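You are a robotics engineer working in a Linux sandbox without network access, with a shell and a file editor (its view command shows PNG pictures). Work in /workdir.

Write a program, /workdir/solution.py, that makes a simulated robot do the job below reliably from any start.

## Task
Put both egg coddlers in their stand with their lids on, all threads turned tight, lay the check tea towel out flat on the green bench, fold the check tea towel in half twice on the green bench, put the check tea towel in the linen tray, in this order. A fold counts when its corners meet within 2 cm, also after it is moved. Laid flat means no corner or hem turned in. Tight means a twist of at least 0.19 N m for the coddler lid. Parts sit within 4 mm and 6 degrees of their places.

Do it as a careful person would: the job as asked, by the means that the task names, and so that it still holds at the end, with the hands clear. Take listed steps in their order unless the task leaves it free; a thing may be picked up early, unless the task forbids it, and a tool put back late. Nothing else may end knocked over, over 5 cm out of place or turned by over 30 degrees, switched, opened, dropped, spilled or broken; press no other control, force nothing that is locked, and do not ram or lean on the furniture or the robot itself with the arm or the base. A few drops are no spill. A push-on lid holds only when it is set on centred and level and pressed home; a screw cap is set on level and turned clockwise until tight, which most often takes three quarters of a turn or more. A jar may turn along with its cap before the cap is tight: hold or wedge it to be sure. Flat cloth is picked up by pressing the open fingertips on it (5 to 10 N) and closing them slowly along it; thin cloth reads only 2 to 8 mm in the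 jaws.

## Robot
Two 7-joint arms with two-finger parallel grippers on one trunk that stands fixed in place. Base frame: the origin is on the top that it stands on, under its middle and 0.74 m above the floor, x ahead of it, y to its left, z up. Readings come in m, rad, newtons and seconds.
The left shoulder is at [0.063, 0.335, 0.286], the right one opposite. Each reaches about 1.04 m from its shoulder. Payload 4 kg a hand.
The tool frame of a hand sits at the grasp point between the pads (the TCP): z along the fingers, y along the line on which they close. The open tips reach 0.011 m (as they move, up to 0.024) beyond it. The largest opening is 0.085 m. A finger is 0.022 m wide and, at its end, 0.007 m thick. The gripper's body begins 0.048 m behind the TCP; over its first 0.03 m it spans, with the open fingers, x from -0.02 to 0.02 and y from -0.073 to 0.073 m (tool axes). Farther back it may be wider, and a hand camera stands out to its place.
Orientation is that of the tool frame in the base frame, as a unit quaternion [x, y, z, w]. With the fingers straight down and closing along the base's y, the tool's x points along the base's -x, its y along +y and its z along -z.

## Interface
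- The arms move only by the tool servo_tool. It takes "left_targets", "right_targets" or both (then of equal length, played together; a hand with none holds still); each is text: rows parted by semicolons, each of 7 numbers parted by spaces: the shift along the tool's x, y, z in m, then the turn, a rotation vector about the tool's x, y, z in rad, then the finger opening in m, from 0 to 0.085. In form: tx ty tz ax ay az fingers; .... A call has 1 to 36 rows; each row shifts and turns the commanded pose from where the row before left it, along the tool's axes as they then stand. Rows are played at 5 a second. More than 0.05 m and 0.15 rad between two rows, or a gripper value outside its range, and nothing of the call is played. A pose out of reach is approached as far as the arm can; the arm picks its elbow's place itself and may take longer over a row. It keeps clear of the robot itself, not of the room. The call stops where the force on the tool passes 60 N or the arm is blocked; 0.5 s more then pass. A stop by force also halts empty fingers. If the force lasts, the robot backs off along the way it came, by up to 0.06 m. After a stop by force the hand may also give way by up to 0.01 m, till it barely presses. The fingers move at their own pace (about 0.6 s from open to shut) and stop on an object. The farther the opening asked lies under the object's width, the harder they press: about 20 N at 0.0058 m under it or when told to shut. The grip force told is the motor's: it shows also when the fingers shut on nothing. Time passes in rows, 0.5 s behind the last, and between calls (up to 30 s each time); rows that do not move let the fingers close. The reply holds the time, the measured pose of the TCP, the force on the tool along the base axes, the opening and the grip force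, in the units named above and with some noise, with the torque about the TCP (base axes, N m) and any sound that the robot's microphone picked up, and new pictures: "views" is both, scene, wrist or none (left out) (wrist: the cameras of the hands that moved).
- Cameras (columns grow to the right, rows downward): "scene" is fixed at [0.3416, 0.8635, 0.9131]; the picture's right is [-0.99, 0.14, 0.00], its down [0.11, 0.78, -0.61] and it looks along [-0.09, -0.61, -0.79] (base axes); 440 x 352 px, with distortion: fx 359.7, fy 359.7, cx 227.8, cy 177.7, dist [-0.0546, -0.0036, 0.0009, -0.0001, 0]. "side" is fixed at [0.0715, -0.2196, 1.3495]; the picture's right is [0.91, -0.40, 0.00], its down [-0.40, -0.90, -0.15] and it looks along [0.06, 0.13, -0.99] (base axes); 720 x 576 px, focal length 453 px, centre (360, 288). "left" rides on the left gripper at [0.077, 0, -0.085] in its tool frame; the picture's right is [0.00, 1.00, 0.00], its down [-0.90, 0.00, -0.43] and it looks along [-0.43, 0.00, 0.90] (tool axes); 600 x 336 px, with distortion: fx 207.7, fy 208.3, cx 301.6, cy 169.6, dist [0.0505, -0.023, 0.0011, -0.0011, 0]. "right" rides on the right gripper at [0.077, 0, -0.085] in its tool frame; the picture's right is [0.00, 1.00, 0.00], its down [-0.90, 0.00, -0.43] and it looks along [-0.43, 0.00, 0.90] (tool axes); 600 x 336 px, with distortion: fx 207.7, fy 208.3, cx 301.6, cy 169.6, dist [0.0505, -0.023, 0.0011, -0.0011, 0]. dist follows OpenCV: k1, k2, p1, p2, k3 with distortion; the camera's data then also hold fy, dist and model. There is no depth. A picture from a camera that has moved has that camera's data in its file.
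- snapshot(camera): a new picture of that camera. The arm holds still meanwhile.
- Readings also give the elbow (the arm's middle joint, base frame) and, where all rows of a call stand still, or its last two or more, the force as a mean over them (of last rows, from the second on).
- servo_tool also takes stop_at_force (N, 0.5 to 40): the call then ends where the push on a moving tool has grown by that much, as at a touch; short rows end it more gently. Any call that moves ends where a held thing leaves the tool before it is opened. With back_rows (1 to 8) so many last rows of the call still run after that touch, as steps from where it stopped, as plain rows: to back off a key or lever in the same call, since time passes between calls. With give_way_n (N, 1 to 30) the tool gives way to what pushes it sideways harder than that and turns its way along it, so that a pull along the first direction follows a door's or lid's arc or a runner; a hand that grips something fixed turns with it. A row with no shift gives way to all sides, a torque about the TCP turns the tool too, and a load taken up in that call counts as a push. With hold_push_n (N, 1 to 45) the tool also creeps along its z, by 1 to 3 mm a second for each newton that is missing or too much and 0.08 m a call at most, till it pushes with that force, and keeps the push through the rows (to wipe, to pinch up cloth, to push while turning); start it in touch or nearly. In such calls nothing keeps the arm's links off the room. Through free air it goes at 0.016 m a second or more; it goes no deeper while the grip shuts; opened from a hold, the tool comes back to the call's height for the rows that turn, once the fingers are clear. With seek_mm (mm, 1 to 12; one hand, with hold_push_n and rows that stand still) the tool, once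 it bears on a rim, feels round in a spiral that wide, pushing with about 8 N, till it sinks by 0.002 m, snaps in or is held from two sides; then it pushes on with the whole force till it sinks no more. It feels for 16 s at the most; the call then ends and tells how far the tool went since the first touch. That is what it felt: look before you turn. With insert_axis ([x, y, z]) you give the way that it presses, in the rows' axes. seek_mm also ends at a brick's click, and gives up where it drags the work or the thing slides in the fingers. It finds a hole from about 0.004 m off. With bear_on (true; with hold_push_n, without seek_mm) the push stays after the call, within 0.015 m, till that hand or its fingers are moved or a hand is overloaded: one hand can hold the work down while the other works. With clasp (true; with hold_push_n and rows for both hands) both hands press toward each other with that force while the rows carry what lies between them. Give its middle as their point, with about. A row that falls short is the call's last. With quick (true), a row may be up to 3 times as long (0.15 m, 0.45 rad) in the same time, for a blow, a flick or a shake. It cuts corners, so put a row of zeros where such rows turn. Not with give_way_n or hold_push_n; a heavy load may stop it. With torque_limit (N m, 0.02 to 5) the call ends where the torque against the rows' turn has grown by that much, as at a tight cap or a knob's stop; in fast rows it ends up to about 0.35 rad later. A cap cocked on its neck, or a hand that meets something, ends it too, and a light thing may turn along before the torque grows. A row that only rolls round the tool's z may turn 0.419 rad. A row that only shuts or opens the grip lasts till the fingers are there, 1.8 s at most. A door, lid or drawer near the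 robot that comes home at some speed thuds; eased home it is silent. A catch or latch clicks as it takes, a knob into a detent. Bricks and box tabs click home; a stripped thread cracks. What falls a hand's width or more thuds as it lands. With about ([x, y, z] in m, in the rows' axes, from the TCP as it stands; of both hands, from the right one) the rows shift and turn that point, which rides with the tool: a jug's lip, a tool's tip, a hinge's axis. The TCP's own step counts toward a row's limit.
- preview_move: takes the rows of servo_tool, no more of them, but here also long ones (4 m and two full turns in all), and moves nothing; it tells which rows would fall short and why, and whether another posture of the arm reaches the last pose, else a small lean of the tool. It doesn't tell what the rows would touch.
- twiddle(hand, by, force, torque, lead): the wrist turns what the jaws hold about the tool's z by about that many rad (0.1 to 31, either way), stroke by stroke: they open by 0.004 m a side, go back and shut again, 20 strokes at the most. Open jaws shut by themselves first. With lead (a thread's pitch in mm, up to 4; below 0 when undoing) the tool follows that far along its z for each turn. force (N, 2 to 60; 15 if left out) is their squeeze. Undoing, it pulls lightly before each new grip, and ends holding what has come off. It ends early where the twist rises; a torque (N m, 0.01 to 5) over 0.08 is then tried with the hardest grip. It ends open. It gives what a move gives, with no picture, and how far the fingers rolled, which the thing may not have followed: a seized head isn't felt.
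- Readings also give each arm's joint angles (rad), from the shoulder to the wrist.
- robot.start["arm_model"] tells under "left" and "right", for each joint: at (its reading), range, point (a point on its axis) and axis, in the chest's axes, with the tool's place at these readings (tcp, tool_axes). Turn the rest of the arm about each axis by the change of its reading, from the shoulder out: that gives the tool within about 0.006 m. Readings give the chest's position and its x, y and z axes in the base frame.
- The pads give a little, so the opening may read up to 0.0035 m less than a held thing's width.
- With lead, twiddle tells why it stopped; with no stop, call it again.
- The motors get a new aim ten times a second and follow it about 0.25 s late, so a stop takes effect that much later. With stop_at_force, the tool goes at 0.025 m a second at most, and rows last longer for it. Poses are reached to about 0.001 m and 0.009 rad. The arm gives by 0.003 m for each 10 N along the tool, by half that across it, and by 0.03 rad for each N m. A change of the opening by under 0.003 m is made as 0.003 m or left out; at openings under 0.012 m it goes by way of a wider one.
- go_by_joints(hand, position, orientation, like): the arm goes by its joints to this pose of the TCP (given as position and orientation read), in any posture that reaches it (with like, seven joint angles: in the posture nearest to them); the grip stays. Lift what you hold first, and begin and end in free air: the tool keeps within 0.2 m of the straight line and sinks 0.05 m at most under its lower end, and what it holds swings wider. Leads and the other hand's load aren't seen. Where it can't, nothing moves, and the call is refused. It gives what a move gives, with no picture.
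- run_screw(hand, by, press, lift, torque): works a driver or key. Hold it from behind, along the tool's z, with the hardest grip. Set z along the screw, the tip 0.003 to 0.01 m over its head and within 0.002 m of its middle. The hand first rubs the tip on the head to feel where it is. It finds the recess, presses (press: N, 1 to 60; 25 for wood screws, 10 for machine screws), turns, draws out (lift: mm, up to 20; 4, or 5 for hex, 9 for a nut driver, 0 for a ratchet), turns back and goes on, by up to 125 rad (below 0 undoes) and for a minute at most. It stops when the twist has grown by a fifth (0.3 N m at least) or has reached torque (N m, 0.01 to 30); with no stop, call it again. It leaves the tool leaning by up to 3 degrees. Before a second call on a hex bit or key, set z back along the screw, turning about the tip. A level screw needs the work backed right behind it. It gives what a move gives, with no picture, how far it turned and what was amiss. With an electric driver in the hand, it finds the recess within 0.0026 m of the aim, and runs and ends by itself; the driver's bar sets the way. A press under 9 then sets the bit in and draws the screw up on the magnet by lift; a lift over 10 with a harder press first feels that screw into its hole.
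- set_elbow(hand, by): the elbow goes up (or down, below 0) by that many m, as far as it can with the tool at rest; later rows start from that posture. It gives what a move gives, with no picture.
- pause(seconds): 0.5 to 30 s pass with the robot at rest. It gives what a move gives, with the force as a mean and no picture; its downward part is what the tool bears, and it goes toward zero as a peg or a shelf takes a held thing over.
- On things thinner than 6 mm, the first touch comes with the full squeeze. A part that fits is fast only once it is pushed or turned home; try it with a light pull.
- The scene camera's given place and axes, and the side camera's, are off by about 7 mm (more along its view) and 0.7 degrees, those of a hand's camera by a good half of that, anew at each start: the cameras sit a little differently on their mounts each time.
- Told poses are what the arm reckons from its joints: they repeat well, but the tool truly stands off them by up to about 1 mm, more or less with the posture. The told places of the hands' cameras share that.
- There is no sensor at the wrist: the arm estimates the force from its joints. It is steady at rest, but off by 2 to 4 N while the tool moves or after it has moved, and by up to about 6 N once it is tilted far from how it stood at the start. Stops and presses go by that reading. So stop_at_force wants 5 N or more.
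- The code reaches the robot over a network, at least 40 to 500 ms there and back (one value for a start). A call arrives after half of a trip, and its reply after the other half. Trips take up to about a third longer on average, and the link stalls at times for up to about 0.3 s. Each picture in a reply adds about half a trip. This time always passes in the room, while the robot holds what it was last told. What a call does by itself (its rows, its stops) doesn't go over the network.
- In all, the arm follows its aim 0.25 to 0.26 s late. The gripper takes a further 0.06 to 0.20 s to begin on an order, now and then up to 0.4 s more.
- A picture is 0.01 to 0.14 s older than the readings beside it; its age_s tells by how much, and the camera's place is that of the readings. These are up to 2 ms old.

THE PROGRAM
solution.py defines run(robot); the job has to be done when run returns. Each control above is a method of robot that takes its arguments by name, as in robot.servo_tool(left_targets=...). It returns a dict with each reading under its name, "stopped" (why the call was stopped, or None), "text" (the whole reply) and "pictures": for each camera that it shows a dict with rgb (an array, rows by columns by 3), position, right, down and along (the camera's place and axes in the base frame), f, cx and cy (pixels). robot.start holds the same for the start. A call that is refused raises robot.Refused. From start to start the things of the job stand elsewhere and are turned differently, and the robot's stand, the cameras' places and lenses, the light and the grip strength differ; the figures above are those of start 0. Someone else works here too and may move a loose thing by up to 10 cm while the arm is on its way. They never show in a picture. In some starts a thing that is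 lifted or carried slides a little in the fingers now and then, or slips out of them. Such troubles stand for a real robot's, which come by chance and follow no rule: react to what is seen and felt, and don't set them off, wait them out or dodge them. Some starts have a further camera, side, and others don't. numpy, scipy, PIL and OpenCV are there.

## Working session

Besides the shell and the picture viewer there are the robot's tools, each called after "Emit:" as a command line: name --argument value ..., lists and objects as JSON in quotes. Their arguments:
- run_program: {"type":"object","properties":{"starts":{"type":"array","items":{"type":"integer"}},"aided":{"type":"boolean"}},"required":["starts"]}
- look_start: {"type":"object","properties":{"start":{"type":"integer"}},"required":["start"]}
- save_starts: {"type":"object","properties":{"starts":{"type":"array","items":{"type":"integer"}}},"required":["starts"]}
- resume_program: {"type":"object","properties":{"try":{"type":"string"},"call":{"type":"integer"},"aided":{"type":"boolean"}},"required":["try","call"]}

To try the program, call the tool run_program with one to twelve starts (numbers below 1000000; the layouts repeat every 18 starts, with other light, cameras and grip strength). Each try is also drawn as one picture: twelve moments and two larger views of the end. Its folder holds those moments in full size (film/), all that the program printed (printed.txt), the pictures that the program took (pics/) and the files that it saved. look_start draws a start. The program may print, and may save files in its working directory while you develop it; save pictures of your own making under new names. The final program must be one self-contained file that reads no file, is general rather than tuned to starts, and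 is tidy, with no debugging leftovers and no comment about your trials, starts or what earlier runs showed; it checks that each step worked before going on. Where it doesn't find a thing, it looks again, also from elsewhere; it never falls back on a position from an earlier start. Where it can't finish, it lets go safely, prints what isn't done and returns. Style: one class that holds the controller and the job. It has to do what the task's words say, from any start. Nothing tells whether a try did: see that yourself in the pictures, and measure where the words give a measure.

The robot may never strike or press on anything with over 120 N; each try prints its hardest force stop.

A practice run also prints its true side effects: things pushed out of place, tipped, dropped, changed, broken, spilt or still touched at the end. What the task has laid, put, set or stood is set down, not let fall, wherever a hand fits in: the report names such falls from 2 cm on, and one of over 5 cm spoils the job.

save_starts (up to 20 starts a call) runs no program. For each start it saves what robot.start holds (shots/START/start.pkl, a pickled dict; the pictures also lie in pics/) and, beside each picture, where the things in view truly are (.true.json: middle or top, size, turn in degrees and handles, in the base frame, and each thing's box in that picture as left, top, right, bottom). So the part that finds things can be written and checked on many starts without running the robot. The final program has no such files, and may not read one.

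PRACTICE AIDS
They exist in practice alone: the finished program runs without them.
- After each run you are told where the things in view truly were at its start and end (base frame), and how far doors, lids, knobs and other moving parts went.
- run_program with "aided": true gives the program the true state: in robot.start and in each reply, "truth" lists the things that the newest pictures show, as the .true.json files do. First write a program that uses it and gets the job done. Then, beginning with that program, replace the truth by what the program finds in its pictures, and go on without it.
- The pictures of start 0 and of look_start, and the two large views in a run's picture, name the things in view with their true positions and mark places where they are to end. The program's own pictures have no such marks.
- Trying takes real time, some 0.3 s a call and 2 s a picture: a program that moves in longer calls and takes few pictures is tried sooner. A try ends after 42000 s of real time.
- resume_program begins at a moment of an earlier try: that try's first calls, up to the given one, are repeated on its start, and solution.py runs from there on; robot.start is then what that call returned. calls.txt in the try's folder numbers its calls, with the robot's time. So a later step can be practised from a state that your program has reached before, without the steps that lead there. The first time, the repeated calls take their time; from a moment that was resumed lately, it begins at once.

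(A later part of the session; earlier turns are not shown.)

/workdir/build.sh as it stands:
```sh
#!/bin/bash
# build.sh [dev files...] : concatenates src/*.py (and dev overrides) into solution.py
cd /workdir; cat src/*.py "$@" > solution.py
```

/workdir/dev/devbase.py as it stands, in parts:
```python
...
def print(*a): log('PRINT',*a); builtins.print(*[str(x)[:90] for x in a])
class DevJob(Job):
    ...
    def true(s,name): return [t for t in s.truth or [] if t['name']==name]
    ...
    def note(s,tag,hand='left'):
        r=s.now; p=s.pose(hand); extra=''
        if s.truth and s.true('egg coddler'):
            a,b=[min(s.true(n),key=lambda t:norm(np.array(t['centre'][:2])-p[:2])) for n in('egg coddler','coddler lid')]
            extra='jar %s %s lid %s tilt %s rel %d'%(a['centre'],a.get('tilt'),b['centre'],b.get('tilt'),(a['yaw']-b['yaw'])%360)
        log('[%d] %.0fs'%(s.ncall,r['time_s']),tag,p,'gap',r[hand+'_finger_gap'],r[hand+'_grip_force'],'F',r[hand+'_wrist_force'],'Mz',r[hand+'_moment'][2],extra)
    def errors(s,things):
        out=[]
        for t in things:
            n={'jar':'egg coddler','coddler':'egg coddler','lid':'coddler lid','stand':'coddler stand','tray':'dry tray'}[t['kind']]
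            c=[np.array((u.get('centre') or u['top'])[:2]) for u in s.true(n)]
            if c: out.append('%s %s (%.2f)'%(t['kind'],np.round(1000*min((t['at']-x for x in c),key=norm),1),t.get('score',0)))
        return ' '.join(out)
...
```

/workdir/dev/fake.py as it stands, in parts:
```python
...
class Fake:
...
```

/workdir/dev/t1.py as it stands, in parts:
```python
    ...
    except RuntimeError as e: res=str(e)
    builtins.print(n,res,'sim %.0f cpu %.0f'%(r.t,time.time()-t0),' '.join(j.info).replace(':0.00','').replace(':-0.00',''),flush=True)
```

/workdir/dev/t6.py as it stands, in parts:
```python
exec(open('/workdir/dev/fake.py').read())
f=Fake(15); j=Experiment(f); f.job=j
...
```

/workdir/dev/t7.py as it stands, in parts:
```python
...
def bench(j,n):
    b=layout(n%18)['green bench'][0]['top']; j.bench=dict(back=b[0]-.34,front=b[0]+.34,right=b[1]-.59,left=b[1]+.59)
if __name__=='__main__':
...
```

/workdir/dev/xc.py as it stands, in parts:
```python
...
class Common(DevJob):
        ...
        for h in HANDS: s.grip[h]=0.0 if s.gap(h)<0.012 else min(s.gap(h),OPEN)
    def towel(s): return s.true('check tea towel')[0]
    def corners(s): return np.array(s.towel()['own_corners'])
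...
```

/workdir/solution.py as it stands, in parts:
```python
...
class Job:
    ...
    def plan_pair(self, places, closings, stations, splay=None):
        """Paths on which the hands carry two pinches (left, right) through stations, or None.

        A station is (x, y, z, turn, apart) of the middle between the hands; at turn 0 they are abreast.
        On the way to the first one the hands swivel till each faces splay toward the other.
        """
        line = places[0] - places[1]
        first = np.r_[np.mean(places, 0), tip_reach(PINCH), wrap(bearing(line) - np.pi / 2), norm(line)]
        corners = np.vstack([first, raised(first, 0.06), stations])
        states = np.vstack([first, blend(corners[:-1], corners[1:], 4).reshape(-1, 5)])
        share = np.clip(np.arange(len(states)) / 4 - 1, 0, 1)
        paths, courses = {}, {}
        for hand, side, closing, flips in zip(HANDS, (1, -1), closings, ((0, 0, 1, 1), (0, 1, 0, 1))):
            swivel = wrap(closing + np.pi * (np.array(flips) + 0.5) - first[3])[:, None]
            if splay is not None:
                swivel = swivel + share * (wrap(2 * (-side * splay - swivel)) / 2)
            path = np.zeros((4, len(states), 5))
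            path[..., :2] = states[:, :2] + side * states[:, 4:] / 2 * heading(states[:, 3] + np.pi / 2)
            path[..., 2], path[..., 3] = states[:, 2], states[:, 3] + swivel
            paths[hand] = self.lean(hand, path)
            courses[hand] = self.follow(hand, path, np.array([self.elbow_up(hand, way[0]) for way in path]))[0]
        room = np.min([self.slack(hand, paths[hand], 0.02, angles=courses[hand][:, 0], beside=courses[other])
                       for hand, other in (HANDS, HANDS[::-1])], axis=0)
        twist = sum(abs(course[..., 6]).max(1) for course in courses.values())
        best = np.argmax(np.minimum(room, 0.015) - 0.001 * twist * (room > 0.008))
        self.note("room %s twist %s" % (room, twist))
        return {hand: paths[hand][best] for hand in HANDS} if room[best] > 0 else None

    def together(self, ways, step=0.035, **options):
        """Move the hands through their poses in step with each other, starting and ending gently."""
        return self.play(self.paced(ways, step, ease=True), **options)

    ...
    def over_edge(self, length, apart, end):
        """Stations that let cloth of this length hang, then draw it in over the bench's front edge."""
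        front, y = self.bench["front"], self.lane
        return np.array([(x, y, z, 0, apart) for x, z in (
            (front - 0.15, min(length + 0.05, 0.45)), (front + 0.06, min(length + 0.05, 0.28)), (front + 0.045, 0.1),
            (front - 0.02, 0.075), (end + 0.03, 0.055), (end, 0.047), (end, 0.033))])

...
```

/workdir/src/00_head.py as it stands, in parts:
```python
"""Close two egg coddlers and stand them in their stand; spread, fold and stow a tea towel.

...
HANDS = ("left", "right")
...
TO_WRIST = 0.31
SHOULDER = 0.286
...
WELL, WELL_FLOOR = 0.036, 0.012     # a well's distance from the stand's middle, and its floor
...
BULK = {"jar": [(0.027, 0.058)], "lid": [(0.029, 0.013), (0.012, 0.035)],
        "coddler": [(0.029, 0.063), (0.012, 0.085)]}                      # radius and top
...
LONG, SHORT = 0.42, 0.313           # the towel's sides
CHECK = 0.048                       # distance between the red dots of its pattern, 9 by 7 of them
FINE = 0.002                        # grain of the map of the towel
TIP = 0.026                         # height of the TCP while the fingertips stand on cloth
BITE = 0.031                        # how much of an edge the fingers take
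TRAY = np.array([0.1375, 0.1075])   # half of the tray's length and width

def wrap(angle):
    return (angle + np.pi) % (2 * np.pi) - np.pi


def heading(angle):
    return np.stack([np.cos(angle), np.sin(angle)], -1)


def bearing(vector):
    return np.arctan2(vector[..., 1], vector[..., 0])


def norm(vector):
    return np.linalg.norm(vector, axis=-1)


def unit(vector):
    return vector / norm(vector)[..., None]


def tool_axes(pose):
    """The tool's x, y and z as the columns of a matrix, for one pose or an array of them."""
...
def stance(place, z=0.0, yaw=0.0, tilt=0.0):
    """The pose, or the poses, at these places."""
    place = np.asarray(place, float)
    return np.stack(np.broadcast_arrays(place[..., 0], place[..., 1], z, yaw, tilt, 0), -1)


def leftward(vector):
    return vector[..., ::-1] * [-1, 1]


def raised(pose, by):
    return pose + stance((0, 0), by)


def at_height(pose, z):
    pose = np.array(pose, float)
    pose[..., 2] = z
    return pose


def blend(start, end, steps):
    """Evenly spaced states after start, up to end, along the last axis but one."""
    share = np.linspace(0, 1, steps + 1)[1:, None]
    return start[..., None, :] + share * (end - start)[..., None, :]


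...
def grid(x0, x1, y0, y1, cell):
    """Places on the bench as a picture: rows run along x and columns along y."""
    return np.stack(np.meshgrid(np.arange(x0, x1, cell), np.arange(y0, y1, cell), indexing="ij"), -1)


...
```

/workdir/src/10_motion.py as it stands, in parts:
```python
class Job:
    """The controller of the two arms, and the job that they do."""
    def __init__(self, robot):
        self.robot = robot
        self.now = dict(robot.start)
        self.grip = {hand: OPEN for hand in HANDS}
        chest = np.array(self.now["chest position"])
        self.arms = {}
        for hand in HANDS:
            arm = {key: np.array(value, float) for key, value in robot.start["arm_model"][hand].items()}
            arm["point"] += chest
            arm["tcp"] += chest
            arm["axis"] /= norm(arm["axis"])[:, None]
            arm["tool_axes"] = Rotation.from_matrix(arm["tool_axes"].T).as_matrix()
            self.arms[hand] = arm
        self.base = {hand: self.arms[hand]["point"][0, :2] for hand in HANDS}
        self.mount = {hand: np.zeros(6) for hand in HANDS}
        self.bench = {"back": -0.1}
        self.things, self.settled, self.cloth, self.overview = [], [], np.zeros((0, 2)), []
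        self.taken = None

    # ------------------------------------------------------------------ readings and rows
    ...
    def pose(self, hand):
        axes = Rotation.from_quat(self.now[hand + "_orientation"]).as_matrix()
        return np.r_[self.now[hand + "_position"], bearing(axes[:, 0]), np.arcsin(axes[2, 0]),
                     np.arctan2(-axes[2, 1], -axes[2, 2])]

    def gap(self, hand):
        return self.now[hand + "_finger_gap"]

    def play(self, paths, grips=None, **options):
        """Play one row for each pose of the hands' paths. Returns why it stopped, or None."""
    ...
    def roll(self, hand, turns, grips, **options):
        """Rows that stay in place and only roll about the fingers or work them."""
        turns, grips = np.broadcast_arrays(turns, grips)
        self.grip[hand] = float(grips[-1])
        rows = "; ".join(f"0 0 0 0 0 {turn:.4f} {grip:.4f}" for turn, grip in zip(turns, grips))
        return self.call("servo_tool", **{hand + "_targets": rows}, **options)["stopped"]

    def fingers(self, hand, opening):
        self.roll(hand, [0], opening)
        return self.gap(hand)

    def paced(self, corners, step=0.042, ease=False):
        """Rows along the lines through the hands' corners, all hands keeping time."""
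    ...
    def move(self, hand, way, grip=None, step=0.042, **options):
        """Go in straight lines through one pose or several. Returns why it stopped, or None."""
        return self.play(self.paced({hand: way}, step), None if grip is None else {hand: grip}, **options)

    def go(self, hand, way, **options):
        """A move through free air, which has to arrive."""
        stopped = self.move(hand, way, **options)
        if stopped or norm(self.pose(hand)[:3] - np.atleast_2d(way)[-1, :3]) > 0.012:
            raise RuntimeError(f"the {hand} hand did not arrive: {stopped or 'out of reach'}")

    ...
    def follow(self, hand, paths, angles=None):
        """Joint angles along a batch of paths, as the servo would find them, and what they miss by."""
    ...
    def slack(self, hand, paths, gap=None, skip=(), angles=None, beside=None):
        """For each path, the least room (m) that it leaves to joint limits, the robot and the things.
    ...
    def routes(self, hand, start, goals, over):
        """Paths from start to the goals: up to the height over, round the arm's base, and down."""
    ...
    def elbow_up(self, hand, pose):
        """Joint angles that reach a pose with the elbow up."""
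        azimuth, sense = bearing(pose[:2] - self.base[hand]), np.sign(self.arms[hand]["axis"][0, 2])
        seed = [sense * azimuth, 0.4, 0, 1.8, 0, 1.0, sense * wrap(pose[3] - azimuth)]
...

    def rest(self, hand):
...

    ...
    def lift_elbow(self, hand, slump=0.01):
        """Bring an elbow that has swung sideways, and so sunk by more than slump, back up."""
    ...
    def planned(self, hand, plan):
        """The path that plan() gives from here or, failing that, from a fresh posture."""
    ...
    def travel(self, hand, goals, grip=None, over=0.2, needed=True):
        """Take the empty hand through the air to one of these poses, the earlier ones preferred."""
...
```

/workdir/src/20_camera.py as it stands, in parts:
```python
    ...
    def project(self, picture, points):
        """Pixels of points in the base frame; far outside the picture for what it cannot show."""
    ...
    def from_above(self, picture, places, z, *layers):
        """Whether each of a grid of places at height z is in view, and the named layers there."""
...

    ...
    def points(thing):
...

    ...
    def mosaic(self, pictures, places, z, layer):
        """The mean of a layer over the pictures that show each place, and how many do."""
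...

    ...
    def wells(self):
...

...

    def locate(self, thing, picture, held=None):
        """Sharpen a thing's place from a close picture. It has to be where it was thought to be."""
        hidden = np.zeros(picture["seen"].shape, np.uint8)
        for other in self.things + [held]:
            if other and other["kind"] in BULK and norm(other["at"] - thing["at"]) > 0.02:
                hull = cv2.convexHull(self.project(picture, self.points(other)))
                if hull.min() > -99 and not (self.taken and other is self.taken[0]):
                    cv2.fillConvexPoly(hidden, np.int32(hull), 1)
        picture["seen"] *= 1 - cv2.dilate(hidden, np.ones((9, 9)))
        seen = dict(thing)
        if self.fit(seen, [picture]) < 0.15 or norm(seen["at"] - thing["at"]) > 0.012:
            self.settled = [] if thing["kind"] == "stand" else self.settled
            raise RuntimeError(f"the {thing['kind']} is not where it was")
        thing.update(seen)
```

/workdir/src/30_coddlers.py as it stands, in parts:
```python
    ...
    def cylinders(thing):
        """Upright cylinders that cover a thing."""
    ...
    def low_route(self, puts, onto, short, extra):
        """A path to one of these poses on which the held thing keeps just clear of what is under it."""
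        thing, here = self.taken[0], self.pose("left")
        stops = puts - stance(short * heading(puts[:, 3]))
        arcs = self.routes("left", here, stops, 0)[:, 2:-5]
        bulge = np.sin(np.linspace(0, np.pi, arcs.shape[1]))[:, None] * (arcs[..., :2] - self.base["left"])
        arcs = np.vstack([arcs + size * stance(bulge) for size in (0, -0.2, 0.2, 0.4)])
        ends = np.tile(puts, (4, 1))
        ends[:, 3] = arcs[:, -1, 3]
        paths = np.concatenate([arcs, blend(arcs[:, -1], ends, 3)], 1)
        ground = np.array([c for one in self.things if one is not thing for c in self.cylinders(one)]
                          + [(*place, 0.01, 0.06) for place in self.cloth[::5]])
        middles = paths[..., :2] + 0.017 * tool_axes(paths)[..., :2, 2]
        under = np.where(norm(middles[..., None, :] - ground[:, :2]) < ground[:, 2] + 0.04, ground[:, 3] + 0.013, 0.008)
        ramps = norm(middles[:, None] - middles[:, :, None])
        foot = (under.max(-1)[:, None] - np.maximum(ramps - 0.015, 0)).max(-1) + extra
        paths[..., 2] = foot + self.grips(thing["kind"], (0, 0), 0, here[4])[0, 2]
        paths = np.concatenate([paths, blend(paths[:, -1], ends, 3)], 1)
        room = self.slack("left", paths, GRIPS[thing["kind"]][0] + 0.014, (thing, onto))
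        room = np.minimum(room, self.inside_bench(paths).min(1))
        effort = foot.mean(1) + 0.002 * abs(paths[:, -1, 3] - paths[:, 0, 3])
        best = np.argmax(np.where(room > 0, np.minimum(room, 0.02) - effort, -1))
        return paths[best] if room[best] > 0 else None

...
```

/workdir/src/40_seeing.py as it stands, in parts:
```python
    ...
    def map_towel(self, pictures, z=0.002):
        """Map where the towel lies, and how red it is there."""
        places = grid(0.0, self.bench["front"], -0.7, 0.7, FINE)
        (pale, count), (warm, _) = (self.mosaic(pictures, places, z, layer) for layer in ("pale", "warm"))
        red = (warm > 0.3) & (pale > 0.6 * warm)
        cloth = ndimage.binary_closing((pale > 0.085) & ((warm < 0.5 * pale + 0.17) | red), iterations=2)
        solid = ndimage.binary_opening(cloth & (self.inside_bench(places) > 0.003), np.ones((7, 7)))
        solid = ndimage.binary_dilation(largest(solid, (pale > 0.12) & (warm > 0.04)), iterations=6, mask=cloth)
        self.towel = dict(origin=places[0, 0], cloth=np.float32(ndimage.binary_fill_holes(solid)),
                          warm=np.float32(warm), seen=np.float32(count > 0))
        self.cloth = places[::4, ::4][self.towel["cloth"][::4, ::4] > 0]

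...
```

```bash
cd /workdir && cat > src/45_cloth.py <<'E'
    # ------------------------------------------------------------------ handling cloth with two hands

    def together(self, ways, step=0.03, **options):
        """Move the hands through their poses in step with each other, starting and ending gently."""
        for _ in range(4):
            rows = self.paced(ways, step, ease=True)
            stopped = self.play(rows, **options)
            if not stopped or "held thing" not in stopped:
                break
            done = np.argmin(sum(norm(path[:, :3] - self.pose(hand)[:3]) for hand, path in rows.items()))
            ways = {hand: path[done:] for hand, path in rows.items()}
        if stopped and not options:
            raise RuntimeError(f"the hands were held up: {stopped}")

    def shared_room(self, paths, gap, skip=(), angles=None):
        """The least room for each pair of paths that the hands follow at the same time."""
        angles = angles or dict.fromkeys(HANDS)
        courses = {hand: self.follow(hand, paths[hand], angles[hand])[0] for hand in HANDS}
        return np.min([self.slack(hand, paths[hand], gap, skip, angles[hand], courses[other])
                       for hand, other in (HANDS, HANDS[::-1])], axis=0)

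    def travel_both(self, goals, grip, over=0.14):
        """Take both empty hands to their goals: at once or, failing that, one after the other."""
        for hand in HANDS:
            self.lift_elbow(hand, 0.07)
        paths = {hand: self.routes(hand, self.pose(hand), goals[hand][None], over) for hand in HANDS}
        if self.shared_room(paths, grip)[0] > 0:
            self.play(self.paced({hand: paths[hand][0] for hand in HANDS}), dict.fromkeys(HANDS, grip))
        if any(norm(self.pose(hand)[:3] - goals[hand][:3]) > 0.012 for hand in HANDS):
            order = sorted(HANDS, key=lambda hand: goals[hand][0])
            for hand in sorted(HANDS, key=lambda hand: -self.pose(hand)[0]):
                self.park(hand)
            for hand in order:
                self.travel(hand, goals[hand], grip, over)
                self.lift_elbow(hand, 0.03)

    def lean(self, hand, tips, partner):
        """Poses that put the fingertips at these, leaning as little as it takes to give the wrist room."""
        leans = grid(-0.7, 0.71, -0.7, 0.71, 0.05).reshape(-1, 2)
        poses = np.repeat(tips[:, None], len(leans), 1)
        poses[..., 4:] = leans
        along = tool_axes(poses)[..., 2]
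        poses[..., :3] -= TIP * along
        poses[..., 2] += abs(np.sin(leans)) @ (0.011, 0.007)
        wrists = poses[..., :3] - TO_WRIST * along
        out = norm(wrists[..., :2] - self.base[hand])
        lacks = (0.25 - out, np.hypot(out, wrists[..., 2] - SHOULDER) - 0.7, 0.17 - norm(wrists[..., :2]),
                 (0.17 - norm(wrists[..., :2] - partner[:, None])) / 2)
        strains = np.maximum(lacks, 0).sum(0) + norm(leans * (0.08, 0.1))
        picks = [np.argmin(strains[0] + 10 * abs(leans[:, 1]))]
        for strain in strains[1:]:
            picks.append(np.argmin(strain + 0.15 * norm(leans - leans[picks[-1]]) ** 2))
        return poses[np.arange(len(poses)), picks]

    def plan_pair(self, places, closings, stations, skip=()):
        """Paths on which the hands carry two pinches (left, right) through stations, or None.

        A station is (x, y, z, turn, apart) of the middle between the fingertips; at turn 0 the hands are
        abreast. Each path has a pose at the pinch, then four for the lift and four for each station.
        """
        line = places[0] - places[1]
        first = np.r_[places.mean(0), 0, wrap(bearing(line) - np.pi / 2), norm(line)]
        corners = np.vstack([first, first + (0, 0, 0.06, 0, 0), stations])
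        states = np.vstack([first, blend(corners[:-1], corners[1:], 4).reshape(-1, 5)])
        tips = states[:, :2] + np.multiply.outer((0.5, -0.5), states[:, 4:] * leftward(heading(states[:, 3])))
        share = np.clip(np.arange(len(states)) / 4 - 1, 0, 1)
        paths = {}
        for hand, own, partner, closing, flips in zip(HANDS, tips, tips[::-1], closings, ([0, 0, 1, 1], [0, 1, 0, 1])):
            swivel = bearing(closing) + np.pi / 2 - first[3]
            yaws = states[:, 3] + swivel - share * wrap(4 * swivel) / 4
            paths[hand] = np.array([self.lean(hand, stance(own, states[:, 2], yaws + flip), partner)
                                    for flip in (0, np.pi)])[flips]
        angles = {hand: np.array([self.elbow_up(hand, path[0]) for path in paths[hand]]) for hand in HANDS}
        room = self.shared_room(paths, 0.02, skip, angles)
        twist = sum(abs(wrap(path[..., 3] - bearing(path[..., :2] - self.base[hand]))).max(1)
                    for hand, path in paths.items())
        best = np.argmax(np.minimum(room, 0.015) - 0.001 * twist * (room > 0.008))
        self.note("room %s twist %s" % (room, twist))
        return {hand: paths[hand][best] for hand in HANDS} if room[best] > 0 else None

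    def pinching(self):
        return all(self.gap(hand) > 0.0012 for hand in HANDS)

    def pinch(self, paths, inwards=None, layers=0):
        """Take the cloth at the start of the paths. Returns whether both hands have it.

        Tips that both stand on the cloth gather its top layer. At an edge of some layers, one tip holds
        the cloth down while the other comes in along the bench and scoops up all of them.
        """
        width = max(0.042, 0.0125 * layers) if layers else 0.035
        starts, ends = ({hand: path[0].copy() for hand, path in paths.items()} for _ in range(2))
        for hand, inward in zip(HANDS, inwards if layers else ()):
            starts[hand][:2] -= inward * width / 2
            starts[hand][5] = ends[hand][5] = 0.001 * layers / width * (leftward(heading(ends[hand][3])) @ inward)
        self.travel_both({hand: raised(pose, 0.055) for hand, pose in starts.items()}, width)
        self.together({hand: raised(pose, 0.001 + 0.001 * (layers > 2)) for hand, pose in starts.items()}, 0.025)
        shares = np.clip(np.arange(-5, 11) / 8, 0, 1)
        self.play({hand: at_height(starts[hand] + np.outer(shares, ends[hand] - starts[hand]), self.pose(hand)[2])
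                   for hand in HANDS}, dict.fromkeys(HANDS, width * (1 - shares)), hold_push_n=13 if layers else 11)
        self.note("pinched")
        return self.pinching()

    def release(self):
        poses = {hand: np.tile(self.pose(hand), (4, 1)) for hand in HANDS}
        self.play(poses, dict.fromkeys(HANDS, [0.008, 0.014, 0.02, 0.02]))
        self.play(self.paced({hand: raised(self.pose(hand), 0.09) for hand in HANDS}, 0.02))

    def follow_part(self, paths, first, last=None, step=0.03):
        self.together({hand: path[first:last] for hand, path in paths.items()}, step)
        return self.pinching()

    def lay(self, paths):
        """Carry the hanging cloth on and let go of it. With a pinch lost, it is put down the short way."""
        held = self.follow_part(paths, 9 if self.pinching() else -5)
        self.note("laid")
        self.release()
        return held

    def shift_cloth(self, paths, inwards=None, layers=0):
        """Pinch the cloth and take it along the paths. Returns whether both hands kept it to the end."""
        if self.pinch(paths, inwards, layers):
            if self.follow_part(paths, 1, 5, 0.02):
                self.follow_part(paths, 5, 9)
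                return self.lay(paths)
            self.together({hand: raised(path[0], 0.004) for hand, path in paths.items()})
        self.release()
        return False

    def over_edge(self, length, apart, end, y):
        """Stations that let cloth of this length hang, then draw it in over the bench's front edge."""
        front, high = self.bench["front"], length + 0.025
        return np.array([(x, y, z, 0, apart) for x, z in (
            (front - 0.15, high), (front + 0.06, min(high, 0.25)), (front + 0.045, 0.073), (front - 0.02, 0.048),
            (end + 0.05, 0.033), (end + 0.015, 0.013), (end, 0.004))])

E
cat > src/50_towel.py <<'E'
    # ------------------------------------------------------------------ the tray

    def view(self, height=0.43):
        """Pictures from both hands above the work, with the towel mapped from them."""
        middle = np.clip(self.lane, -0.06, 0.06)
        x = 0.31 if height > 0.35 else max(0.31, self.bench["front"] - 0.2)
        self.travel_both({hand: stance((x, middle + side * 0.14), height, 0, 0.17)
                          for hand, side in zip(HANDS, (1, -1))}, 0.042)
        pictures = [self.look(hand) for hand in HANDS]
        for picture in pictures:
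            self.hide(picture, self.settled)
        self.map_towel(pictures)
        return pictures

    def see_tray(self):
        for height in (0.43, 0.3):
            for tray in self.search("tray", self.view(height), 1):
                if tray["score"] > 0.15:
                    self.things = self.settled + [tray]
                    return tray
        raise RuntimeError("the tray cannot be found")

    def plan_slide(self, tray, at, turn):
        """The route to a grip on the tray's wall, and the path on which the hand then slides it."""
        states = np.vstack([np.r_[tray["at"], 0], np.r_[(tray["at"] + at) / 2, turn / 2], np.r_[at, turn]])
        states[1, 0] = max(states[1, 0], min(states[:, 0].max(), 0.29))
        states = np.vstack([states[0], blend(states[:-1], states[1:], 4).reshape(-1, 3)])
        yaws = tray["yaw"] + states[:, 2]
        for tilt in (0, -0.25, 0.25, -0.5, 0.5):
            slides = []
            for quarter in range(4):
                out = heading(yaws + quarter * np.pi / 2)
                wall = states[:, :2] + (TRAY[quarter % 2] - 0.0035) * out
                for flip in (-1, 1):
                    slides.append(stance(wall, 0.015 + 0.011 * abs(np.sin(tilt)), bearing(flip * leftward(out)), tilt))
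            slides = np.array(slides)
            slides[..., 3] = np.unwrap(slides[..., 3])
            slides[..., :3] -= TIP * tool_axes(slides)[..., 2]
            there = self.routes("right", self.pose("right"), slides[:, 0], 0.14)
            slides[..., 3] += there[:, -1, 3:4] - slides[:, :1, 3]
            room = self.slack("right", np.hstack([there, slides]), 0.03, (tray,))
            best = np.argmax(np.minimum(room, 0.015) + (room > 0.005) * 0.01 * (np.arange(8) // 2 % 2))
            if room[best] > 0.002:
                return there[best], slides[best]
        return None

    def slide_tray(self, at, yaw, play=0.012):
        """Slide the tray along the bench by its wall, till it is seen to stand at this place."""
        for _ in range(5):
            tray = self.see_tray()
            turn = wrap(2 * (yaw - tray["yaw"])) / 2
            if norm(tray["at"] - at) < play and abs(turn) < 7 * play:
                return tray
            self.park("left")
            plan = self.planned("right", lambda: self.plan_slide(tray, at, turn))
            if plan is None:
                raise RuntimeError("no grip on the tray is in reach")
            route, slide = plan
            self.go("right", np.vstack([route[:-5], raised(slide[0], 0.035)]), grip=0.03)
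            if not self.move("right", slide[0], step=0.012, stop_at_force=12) and self.fingers("right", 0) > 0.003:
                self.note("tray", "right")
                self.together({"right": slide}, 0.02)
            self.fingers("right", 0.022)
            self.move("right", raised(self.pose("right"), 0.07))
        raise RuntimeError("the tray does not go where it should")

    def clear_lane(self):
        """Choose the strip along the front edge on which the towel is spread, and get the tray out of it."""
        front, posts = self.bench["front"], np.array([c for thing in self.settled for c in self.cylinders(thing)])
        lanes = np.arange(-0.25, 0.15, 0.005)
        aside = np.maximum(abs(posts[:, 1] - lanes[:, None]) - LONG / 2, 0)
        clear = (np.hypot(np.maximum(front - 0.02 - SHORT - posts[:, 0], 0), aside) - posts[:, 2]).min(1)
        beside = lanes - LONG / 2 - 0.03 - TRAY[1]
        room = np.minimum(clear, (beside - self.bench["right"] - 0.03) / 2)
        best = np.argmax(np.minimum(room, 0.035) - 0.05 * abs(lanes))
        self.lane = lanes[best]
        reach = (posts[:, 0] + posts[:, 2] + 0.05)[aside[best] < posts[:, 2] + 0.02]
        self.nearest = np.clip(max(reach, default=0), 0.18, front - 0.02 - SHORT + BITE)
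        tray = self.see_tray()
        self.tray_home = self.tray_home or dict(tray)
        if self.points(tray)[:, 1].max() > self.lane - LONG / 2 - 0.025:
            self.slide_tray(np.array([front - 0.15, max(beside[best] - 0.03, min(beside[best], self.bench["right"] + 0.09))]), 0, 0.02)

    # ------------------------------------------------------------------ the towel

    def draw_in(self, apart, long_hem):
        """Stations that lay the towel out behind a hem, which may be known to be a long one."""
        length = (SHORT if long_hem else LONG) - BITE
        return self.over_edge(length, apart, max(self.bench["front"] - 0.02 - length, self.nearest), self.lane)

    def shake_out(self):
        """Pinch the heap at two places far apart, stretch it between them and draw it in."""
        depth = ndimage.distance_transform_edt(self.towel["cloth"]) * FINE
        cells = np.argwhere(abs(depth - 0.028) < FINE)
        rim = self.towel["origin"] + FINE * cells
        turns = self.chance.uniform(-1.3, 1.3, 12)
        pairs = [rim[[np.argmax(rim @ across), np.argmin(rim @ across)]] for across in leftward(heading(turns))]
        for places in sorted(pairs, key=lambda pair: -norm(pair[0] - pair[1])):
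            apart, closings = norm(places[0] - places[1]), [leftward(unit(places[0] - places[1]))] * 2
            if apart > 0.1 and (paths := self.plan_pair(places, closings, self.draw_in(max(apart, 0.2), False))):
                break
        else:
            raise RuntimeError("no grip on the towel is in reach")
        if self.pinch(paths) and self.follow_part(paths, 1, 9):
            wider = {hand: stance((0, side * max(0.2 - max(apart, 0.2) / 2, 0.001))) for hand, side in zip(HANDS, (1, -1))}
            self.together({hand: paths[hand][8] + wider[hand] for hand in HANDS}, 0.01, stop_at_force=7)
            self.note("stretched")
            apart = self.pose("left")[1] - self.pose("right")[1]
            for hand, other in (HANDS, HANDS[::-1]):
                tips = paths[hand].copy()
                tips[:, :3] += TIP * tool_axes(tips)[..., 2]
                tips[8:, 1] = self.lane + np.sign(wider[hand][1]) * (apart / 2 - 0.008)
                paths[hand] = self.lean(hand, tips, paths[other][:, :2])
            self.lay(paths)
        elif self.pose("left")[2] > 0.1:
            self.lay(paths)
        else:
            self.release()

    def hem_grips(self, row, corners):
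        """Where to take a hem at its two ends, the ways into the cloth there, and the hem's length between."""
        places, inwards, length = [], [], CHECK * (len(row) - 1)
        for end, inner, corner, sense in zip(row[[0, -1]], row[[1, -2]], corners, (1, -1)):
            onward = unit(end - inner)
            inward = -sense * leftward(onward)
            beyond = self.extent(end + 0.01 * inward, onward)
            beyond = beyond - 0.016 if corner or len(row) == 9 and beyond < 0.035 else -0.005
            margin = np.median(self.extent(np.linspace(end, inner, 5), -inward))
            places.append(end + beyond * onward + (BITE - margin) * inward)
            inwards.append(inward)
            length += beyond
        return np.array(places), np.array(inwards), length

    def turn_about(self, places, inwards, length):
        """Bring a long hem that faces away to the near side: lay it sideways, change hands and draw it in."""
        front, sense = self.bench["front"], 1 if self.lane <= 0 else -1
        apart, y = min(length, front - 0.23), self.lane + sense * 0.1
        stations = np.array([(front - 0.04 - apart / 2, y - sense * back, z, sense * np.pi / 2, apart)
                             for back, z in ((0.2, 0.3), (0.06, 0.07), (0.015, 0.013), (0, 0.004))])
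        again = stations[-1, :2] + sense * np.array([(apart / 2, 0), (-apart / 2, 0)])
        sideways = np.array([(0, -sense)] * 2)
        first = self.plan_pair(places, inwards, stations)
        second = first and self.plan_pair(again, sideways, self.draw_in(length, True))
        if second and self.shift_cloth(first, inwards, 1):
            self.shift_cloth(second, sideways, 1)
        return bool(second)

    def lay_by_hem(self, row, corners):
        """Hang the towel from a hem and draw it in, upper face up if that can be done. False if out of reach."""
        places, inwards, length = self.hem_grips(row, corners)
        stations = self.draw_in(length, len(row) > 7)
        facing = wrap(bearing(places[0] - places[1]) - np.pi / 2)
        if abs(facing) < 2 and (paths := self.plan_pair(places, inwards, stations)):
            self.shift_cloth(paths, inwards, 1)
        elif len(row) == 9 and self.turn_about(places[::-1], inwards[::-1], length):
            pass
        elif abs(facing) > 1.1 and (paths := self.plan_pair(places[::-1], inwards[::-1], stations)):
            self.shift_cloth(paths, inwards[::-1], 1)
        else:
            return False
        return True

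    def promise(self, hem):
        """How much laying the towel out from this hem is likely to help."""
        row, corners = hem
        line = row[-1] - row[0]
        just_held = line[1] < -0.9 * norm(line) and abs(row[:, 1].mean() - self.lane) < 0.05
        return (len(row) + 0.6 * sum(corners) - 2.5 * (len(row) == 7 and all(corners)) + 5 * (len(row) == 9)
                - 3 * just_held + self.chance.uniform(0, 0.5))

    def measures(self, wide, deep, play):
        """Whether the towel lies as a clean rectangle of this size along y and x."""
        corners, stray = self.outline()
        sides = norm(corners - np.roll(corners, -1, 0)) - (deep, wide, deep, wide)
        self.note("sides %s stray %.4f" % (sides, stray))
        return stray < 0.014 and abs(sides).max() < play

    def spread_towel(self):
        for _ in range(14):
            self.view()
            if len(self.cloth) == 0:
                raise RuntimeError("the towel cannot be found")
            if self.measures(LONG, SHORT, 0.018):
                return
            hems = sorted((hem for hem in self.hems() if len(hem[0]) > 3), key=self.promise, reverse=True)
            if not any(self.lay_by_hem(*hem) for hem in hems):
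                self.shake_out()
        raise RuntimeError("the towel does not come to lie flat")

    def midline(self):
        """Where the line that halves the towel meets its near and its far edge, told by the pattern."""
        corners = self.outline()[0]
        ends = (corners[[0, 1]] + corners[[3, 2]]) / 2
        along = unit(ends[1] - ends[0])
        ahead, aside = ((self.dots() - ends[0]) @ np.c_[along, leftward(along)]).T
        middle = abs(aside) < 0.018
        if middle.sum() > 2:
            slope = np.polyfit(ahead[middle], aside[middle], 1)[0]
            ends += np.outer((-0.5, 0.5), slope * norm(ends[1] - ends[0]) * leftward(along))
        return ends

    def fold(self, layers):
        """Halve the towel: lift it by its middle line, and draw it in so that one half trails on the other."""
        wide, deep = (LONG, SHORT) if layers == 1 else (SHORT, LONG / 2)
        ends = self.midline()
        along = unit(ends[1] - ends[0])
        inwards = np.array([along, -along])
        y = np.clip(0.1 * (layers - 1), self.lane - (LONG - deep) / 2, self.lane + (LONG - deep) / 2)
        for sense in (1, -1) if ends[0, 1] > -0.02 else (-1, 1):
            if layers == 1:
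                places, closings = ends + 0.022 * inwards, leftward(inwards)
            else:
                places, closings = ends + BITE * inwards - sense * LEAD * leftward(along), inwards
            stations = self.over_edge(wide / 2, norm(places[1] - places[0]), self.bench["front"] - 0.04 - wide / 2 + (layers - 1) * LEAD, y)
            if paths := self.plan_pair(places[::-sense], closings[::-sense], stations):
                self.shift_cloth(paths, inwards[::-sense], 2 * (layers - 1))
                self.view(0.28)
                return self.measures(deep, wide / 2, 0.014)
        raise RuntimeError("the towel's middle is out of reach")

    def stow(self):
        """Bring the tray beside the folded towel, and draw the towel in over its rim by the last fold."""
        corners = self.outline()[0]
        tray = self.slide_tray(np.array([self.bench["front"] - 0.15, corners[:, 1].min() - TRAY[1] - 0.03]), 0)
        self.view(0.28)
        corners = self.outline()[0]
        line = corners[3] - corners[0]
        inwards = np.array([-leftward(unit(line))] * 2)
        places = (corners[0] + corners[3]) / 2 + np.outer((0.078, -0.078), unit(line)) + BITE * inwards
        yaw = wrap(2 * tray["yaw"]) / 2 + np.pi / 2
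        stations = np.array([(*(tray["at"] + aside * heading(yaw)), z, yaw, 0.156) for aside, z in (
            (0.15, 0.14), (0.1, 0.113), (0.05, 0.068), (0, 0.043), (-0.035, 0.023), (-0.047, 0.014))])
        paths = self.plan_pair(places, inwards, stations)
        if paths is None:
            raise RuntimeError("the folded towel is out of reach")
        self.shift_cloth(paths, inwards, 4)
        self.view(0.28)

    def do_towel(self):
        self.clear_lane()
        self.spread_towel()
        self.fold(1)
        self.fold(2)
        self.stow()
        self.slide_tray(self.tray_home["at"], self.tray_home["yaw"])

E
python3 - <<'E'
import re
p='/workdir/src/00_head.py'; s=open(p).read()
s=s.replace("TRAY = np","LEAD = 0.033                        # a fold of two layers forms this far ahead of the fingers\nTRAY = np")
s=s.replace("        self.taken = None\n","        self.taken = self.towel = self.tray_home = None\n        self.lane, self.nearest = 0.0, 0.18\n        self.chance = np.random.default_rng(0)\n")
open(p,'w').write(s)
p='/workdir/src/20_camera.py'; s=open(p).read()
a=s.index("    def locate(self"); b=s.index("        seen = dict(thing)\n")
s=s[:a]+'''    def hide(self, picture, things):
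        """Count the parts of a picture that show these things as unseen."""
        hidden = np.zeros(picture["seen"].shape, np.uint8)
        for thing in things:
            hull = cv2.convexHull(self.project(picture, self.points(thing)))
            if hull.min() > -99:
                cv2.fillConvexPoly(hidden, np.int32(hull), 1)
        picture["seen"] *= 1 - cv2.dilate(hidden, np.ones((7, 7)))

    def locate(self, thing, picture, held=None):
        """Sharpen a thing's place from a close picture. It has to be where it was thought to be."""
        self.hide(picture, [other for other in self.things + [held] if other and other["kind"] in BULK
                            and norm(other["at"] - thing["at"]) > 0.02 and not (self.taken and other is self.taken[0])])
'''+s[b:]
open(p,'w').write(s)
p='/workdir/src/40_seeing.py'; s=open(p).read()
s=s.replace('''        (pale, count), (warm, _) = (self.mosaic(pictures, places, z, layer) for layer in ("pale", "warm"))
''','''        views = np.array([self.from_above(picture, places, z, "pale", "warm") for picture in pictures])
        ranges = np.array([norm(places - picture["position"][:2]) for picture in pictures]) - views[:, 0]
        seen, pale, warm = np.take_along_axis(views * views[:, :1], ranges.argmin(0)[None, None], 0)[0]
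''').replace("seen=np.float32(count > 0))","seen=np.float32(seen))")
open(p,'w').write(s)
E
tail -c 200 src/40_seeing.py | cat -A | tail -3; echo >> src/40_seeing.py
cat > dev/t8.py <<'E'
"""offline feasibility of the towel stage with ideal states"""
exec(open('/workdir/dev/fake.py').read())
KIND={'egg coddler':'jar','coddler lid':'lid','coddler stand':'stand','dry tray':'tray'}
class T(DevJob):
    expect=0.004
    def note(s,tag,*a):
        if tag.startswith('room'): s.info.append('%.0f'%(1000*max(map(float,tag[6:tag.index(']')].split())))); s.why=WHY[-2:]
    def look(s,*a): return dict(seen=np.zeros((9,9),np.float32))
    def hide(s,*a): pass
    def map_towel(s,*a): pass
    def search(s,*a): return [dict(s.tray,score=1)]
    def plan_slide(s,tray,at,turn):
        r=Job.plan_slide(s,tray,at,turn)
        if r: s.tray=dict(tray,at=at,yaw=tray['yaw']+turn); s.info.append('tray(%.2f,%.2f t%.2f)'%(*at,r[1][0,4]))
        return r
    def park(s,h): s.info.append('P'); Job.park(s,h)
    def unwind(s,h,p): s.info.append('U'); Job.unwind(s,h,p)
    def outline(s): return s.rect,0
    def dots(s): return np.zeros((0,2))
    def extent(s,p,d,most=0): return np.full(p.shape[:-1],0.015)
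    def plan_pair(s,*a):
        r=Job.plan_pair(s,*a)
        if r: s.info[-1]+='/%.2f,%.2f'%(max(abs(p[0,4]) for p in r.values()),max(norm(p[:,4:]).max() for p in r.values())); s.last=r
        elif V: builtins.print(s.info[-2:],s.why)
        return r
    def box(s,x1,deep,y,wide): s.rect=np.array([(x1-deep,y-wide/2),(x1,y-wide/2),(x1,y+wide/2),(x1-deep,y+wide/2)])
    def main(s):
        b=s.true('green bench')[0]['top']; s.bench=dict(back=b[0]-.34,front=b[0]+.34,right=b[1]-.59,left=b[1]+.59); F=s.bench['front']
        th={KIND[t['name']]:dict(kind=KIND[t['name']],at=np.array((t.get('centre') or t['top'])[:2]),z=0.0,yaw=np.radians(t['yaw']+90)) for t in s.truth if t['name'] in KIND}
        s.tray=th['tray']; s.things=[th['stand']]
        s.settled=[th['stand']]+[dict(kind='coddler',at=w,z=WELL_FLOOR,yaw=0) for w in s.wells()]; s.things=s.settled+[s.tray]
        for h in HANDS[::-1]: Job.unwind(s,h,s.rest(h))
        s.clear_lane(); s.info.append('lane %.3f near %.2f'%(s.lane,s.nearest))
        P=grid(0,F,-.7,.7,FINE); c=np.array(s.true('check tea towel')[0]['centre'][:2]); s.towel=dict(origin=P[0,0],cloth=np.float32(norm(P-c)<0.11))
        s.info.append('| shake'); s.shake_out(); s.view()
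        def hem(tag,a,b,n):
            s.info.append('| '+tag); r=s.lay_by_hem(np.linspace(a,b,n),(True,True)); s.view()
            if not r: s.info.append('NO')
        L=s.lane; x0=s.nearest-0.01
        hem('far',(F-.035,L-.192),(F-.035,L+.192),9)
        hem('near',(F-.32,L+.192),(F-.32,L-.192),9)
        n=min(9,int((F-.01-x0)/CHECK)+1)
        hem('rside%d'%n,(x0,L-.145),(x0+CHECK*(n-1),L-.145),n)
        hem('lside',(x0+CHECK*(n-1),L+.145),(x0,L+.145),n)
        s.box(F-.02,SHORT,L,LONG); s.info.append('| f1'); s.fold(1); y=np.mean([p[-1,1] for p in s.last.values()])
        s.box(F-.04,LONG/2,y,SHORT); s.info.append('| f2'); s.fold(2); y=np.mean([p[-1,1] for p in s.last.values()])
        s.box(F-.04,SHORT/2,y,LONG/2); s.info.append('| stow'); s.stow(); s.slide_tray(s.tray_home['at'],s.tray_home['yaw'])
V='-v' in sys.argv; args=[a for a in sys.argv[1:] if a!='-v']
for n in (map(int,args) if args else range(18)):
    r=Fake(n); j=r.job=T(r); j.info=[]; t0=time.time()
    try: j.main(); res='ok'
    except RuntimeError as e:
        res=str(e)
        if V: builtins.print(WHY[-2:])
    builtins.print(n,res,'sim %.0f cpu %.0f'%(r.t,time.time()-t0),' '.join(j.info).replace('/0.00,0.00',''),flush=True)
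E
./build.sh dev/devbase.py && timeout 550 python3 dev/t8.py -v 0 9 14 17
```

```text
        stray = max(abs((rim @ normals.T - offsets).max(1)).max(), norm(rim[:, None] - corners).min(0).max())$
        return corners, stray$
$Traceback (most recent call last):
  File "/workdir/dev/t8.py", line 51, in <module>
    try: j.main(); res='ok'
         ~~~~~~^^
  File "/workdir/dev/t8.py", line 33, in main
    s.clear_lane(); s.info.append('lane %.3f near %.2f'%(s.lane,s.nearest))
    ~~~~~~~~~~~~^^
  File "<string>", line 1290, in clear_lane
AttributeError: 'T' object has no attribute 'tray_home'
```

```bash
cd /workdir && grep -n "self.taken = None\|^class Job\|tray_home = None" src/*.py | head; sed -i '0,/        self.taken = None$/s//        self.taken = self.towel = self.tray_home = None\n        self.lane, self.nearest = 0.0, 0.18\n        self.chance = np.random.default_rng(0)/' src/10_motion.py; grep -n "tray_home = None" src/*.py;  sed -i '$ d' src/40_seeing.py; ./build.sh dev/devbase.py && timeout 550 python3 dev/t8.py -v 0 9 14 17
```

```text
src/10_motion.py:1:class Job:
src/10_motion.py:21:        self.taken = None
src/30_coddlers.py:140:        self.taken = None
src/30_coddlers.py:209:        self.taken = None
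src/30_coddlers.py:258:        self.taken = None
src/10_motion.py:21:        self.taken = self.towel = self.tray_home = None
['P', '-31'] [('left', ['joint@28/29 -0.074[ 1.6  1.5  1.7  1.1 -1.5  1.7 -3.7]', 'joint@28/29 -0.074[ 1.6  1.5  1.7  1.1 -1.5  1.7 -3.7]', 'other@7/29 -0.055', 'things@28/29 -0.031']), ('right', ['things@28/29 -0.031', 'things@28/29 -0.031', 'other@7/29 -0.055', 'things@28/29 -0.031'])]
[('left', ['joint@28/29 -0.074[ 1.6  1.5  1.7  1.1 -1.5  1.7 -3.7]', 'joint@28/29 -0.074[ 1.6  1.5  1.7  1.1 -1.5  1.7 -3.7]', 'other@7/29 -0.055', 'things@28/29 -0.031']), ('right', ['things@28/29 -0.031', 'things@28/29 -0.031', 'other@7/29 -0.055', 'things@28/29 -0.031'])]
0 the folded towel is out of reach sim 403 cpu 4 P tray(0.42,-0.44 t0.00) lane -0.065 near 0.27 | shake 12/0.00,0.05 | far 22 3/0.00,0.07 P P | near 4/0.20,0.20 P P U | rside7 4/0.00,0.05 P P | lside 4/0.00,0.05 P P | f1 24 P P | f2 12/0.00,0.05 | stow P tray(0.42,-0.20 t0.00) P U P -31
['P', '-31'] [('left', ['fixed@9/29 -0.061', 'fixed@9/29 -0.061', 'other@7/29 -0.055', 'things@28/29 -0.031']), ('right', ['things@28/29 -0.031', 'things@28/29 -0.031', 'other@7/29 -0.055', 'things@28/29 -0.031'])]
[('left', ['fixed@9/29 -0.061', 'fixed@9/29 -0.061', 'other@7/29 -0.055', 'things@28/29 -0.031']), ('right', ['things@28/29 -0.031', 'things@28/29 -0.031', 'other@7/29 -0.055', 'things@28/29 -0.031'])]
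9 the folded towel is out of reach sim 368 cpu 4 P tray(0.42,-0.40 t0.00) lane -0.025 near 0.18 | shake 5/0.00,0.05 | far 18 5/0.00,0.05 P P | near 4/0.05,0.05 | rside9 4/0.00,0.05 P P U | lside 4/0.00,0.05 | f1 24 | f2 12/0.00,0.05 | stow P tray(0.42,-0.16 t0.00) P U P -31
['| shake', '-0'] [('left', ['joint@0/33 -0.000[-1.2  0.9 -0.5  2.5 -0.4  0.3  2.8]', 'other@6/33 -0.040', 'things@1/33 -0.033', 'things@1/33 -0.033']), ('right', ['bench@0/33 0.024', 'other@6/33 -0.040', 'bench@0/33 0.024', 'bench@0/33 0.024'])]
['tray(0.33,-0.14 t0.00)', '-31'] [('left', ['fixed@9/29 -0.082', 'fixed@9/29 -0.082', 'other@7/29 -0.055', 'things@28/29 -0.031']), ('right', ['things@28/29 -0.031', 'things@28/29 -0.031', 'other@7/29 -0.055', 'things@28/29 -0.031'])]
[('left', ['fixed@9/29 -0.082', 'fixed@9/29 -0.082', 'other@7/29 -0.055', 'things@28/29 -0.031']), ('right', ['things@28/29 -0.031', 'things@28/29 -0.031', 'other@7/29 -0.055', 'things@28/29 -0.031'])]
14 the folded towel is out of reach sim 386 cpu 4 P tray(0.33,-0.30 t0.00) lane 0.060 near 0.17 | shake -0 5/0.00,0.14 P P | far 24 3/0.00,0.36 P P | near 3/0.45,0.45 | rside7 3/0.00,0.27 P P | lside 3/0.00,0.27 P P U U | f1 4 P P | f2 14/0.00,0.05 | stow P tray(0.33,-0.14 t0.00) -31
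['| shake', '-3'] [('left', ['other@1/33 0.013', 'other@0/33 -0.055', 'joint@8/33 0.017[ 0.9  0.6  0.   0.6 -0.1  1.9 -2.5]', 'other@1/33 0.013']), ('right', ['joint@0/33 -0.003[ 0.5  0.5 -0.   2.6  0.   0.1 -2. ]', 'other@0/33 -0.055', 'joint@0/33 -0.003[ 0.5  0.5 -0.   2.6  0.   0.1 -2. ]', 'joint@0/33 -0.003[ 0.5  0.5 -0.   2.6  0.   0.1  1.1]'])]
['| far', '-17'] [('left', ['other@9/21 -0.018', 'fixed@12/21 -0.017', 'joint@8/21 -0.127[ 1.7  1.   1.5  0.7 -1.2  1.9 -4.1]', 'joint@8/21 -0.127[ 1.7  1.   1.5  0.7 -1.2  1.9 -4.1]']), ('right', ['other@9/21 -0.018', 'other@9/21 -0.013', 'other@8/21 -0.051', 'other@8/21 -0.050'])]
['| rside8', '-76'] [('left', ['joint@12/33 -0.076[ 0.4  1.2 -1.7  0.6  1.4  1.9  3.7]', 'other@4/33 -0.076', 'other@22/33 -0.074', 'other@4/33 -0.076']), ('right', ['joint@12/33 -0.089[ 0.5  1.2  2.   1.2 -1.3  2.1 -3.8]', 'other@4/33 -0.076', 'joint@12/33 -0.089[ 0.5  1.2  2.   1.2 -1.3  2.1 -3.8]', 'other@4/33 -0.076'])]
['-76', '-78'] [('left', ['other@0/33 -0.078', 'other@0/33 -0.078', 'other@0/33 -0.078', 'other@0/33 -0.078']), ('right', ['other@0/33 -0.078', 'other@0/33 -0.078', 'other@0/33 -0.078', 'other@0/33 -0.078'])]
['| lside', '-6'] [('left', ['bench@0/33 0.024', 'bench@0/33 0.024', 'bench@0/33 0.024', 'bench@0/33 0.024']), ('right', ['miss@5/33 -0.006', 'joint@9/33 -0.220[ 0.1  0.1  0.2  1.7 -0.   1.3  4.9]', 'miss@5/33 -0.006', 'joint@9/33 -0.220[ 0.1  0.1  0.2  1.7 -0.   1.3  4.9]'])]
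['tray(0.38,-0.35 t0.00)', '-31'] [('left', ['joint@28/29 -0.122[ 1.6  1.5  1.6  0.6 -1.5  1.5 -4.1]', 'joint@28/29 -0.122[ 1.6  1.5  1.6  0.6 -1.5  1.5 -4.1]', 'other@6/29 -0.055', 'things@28/29 -0.031']), ('right', ['things@28/29 -0.031', 'things@28/29 -0.031', 'other@6/29 -0.055', 'things@28/29 -0.031'])]
[('left', ['joint@28/29 -0.122[ 1.6  1.5  1.6  0.6 -1.5  1.5 -4.1]', 'joint@28/29 -0.122[ 1.6  1.5  1.6  0.6 -1.5  1.5 -4.1]', 'other@6/29 -0.055', 'things@28/29 -0.031']), ('right', ['things@28/29 -0.031', 'things@28/29 -0.031', 'other@6/29 -0.055', 'things@28/29 -0.031'])]
17 the folded towel is out of reach sim 314 cpu 4 P tray(0.38,-0.56 t0.00) lane -0.210 near 0.18 | shake -3 2/0.00,0.40 P P | far -17 4/0.00,0.22 P P | near 3/0.35,0.35 | rside8 -76 -78 NO | lside -6 3/0.00,0.25 | f1 4/0.00,0.11 P P | f2 14/0.00,0.05 P P | stow P tray(0.38,-0.35 t0.00) -31
```

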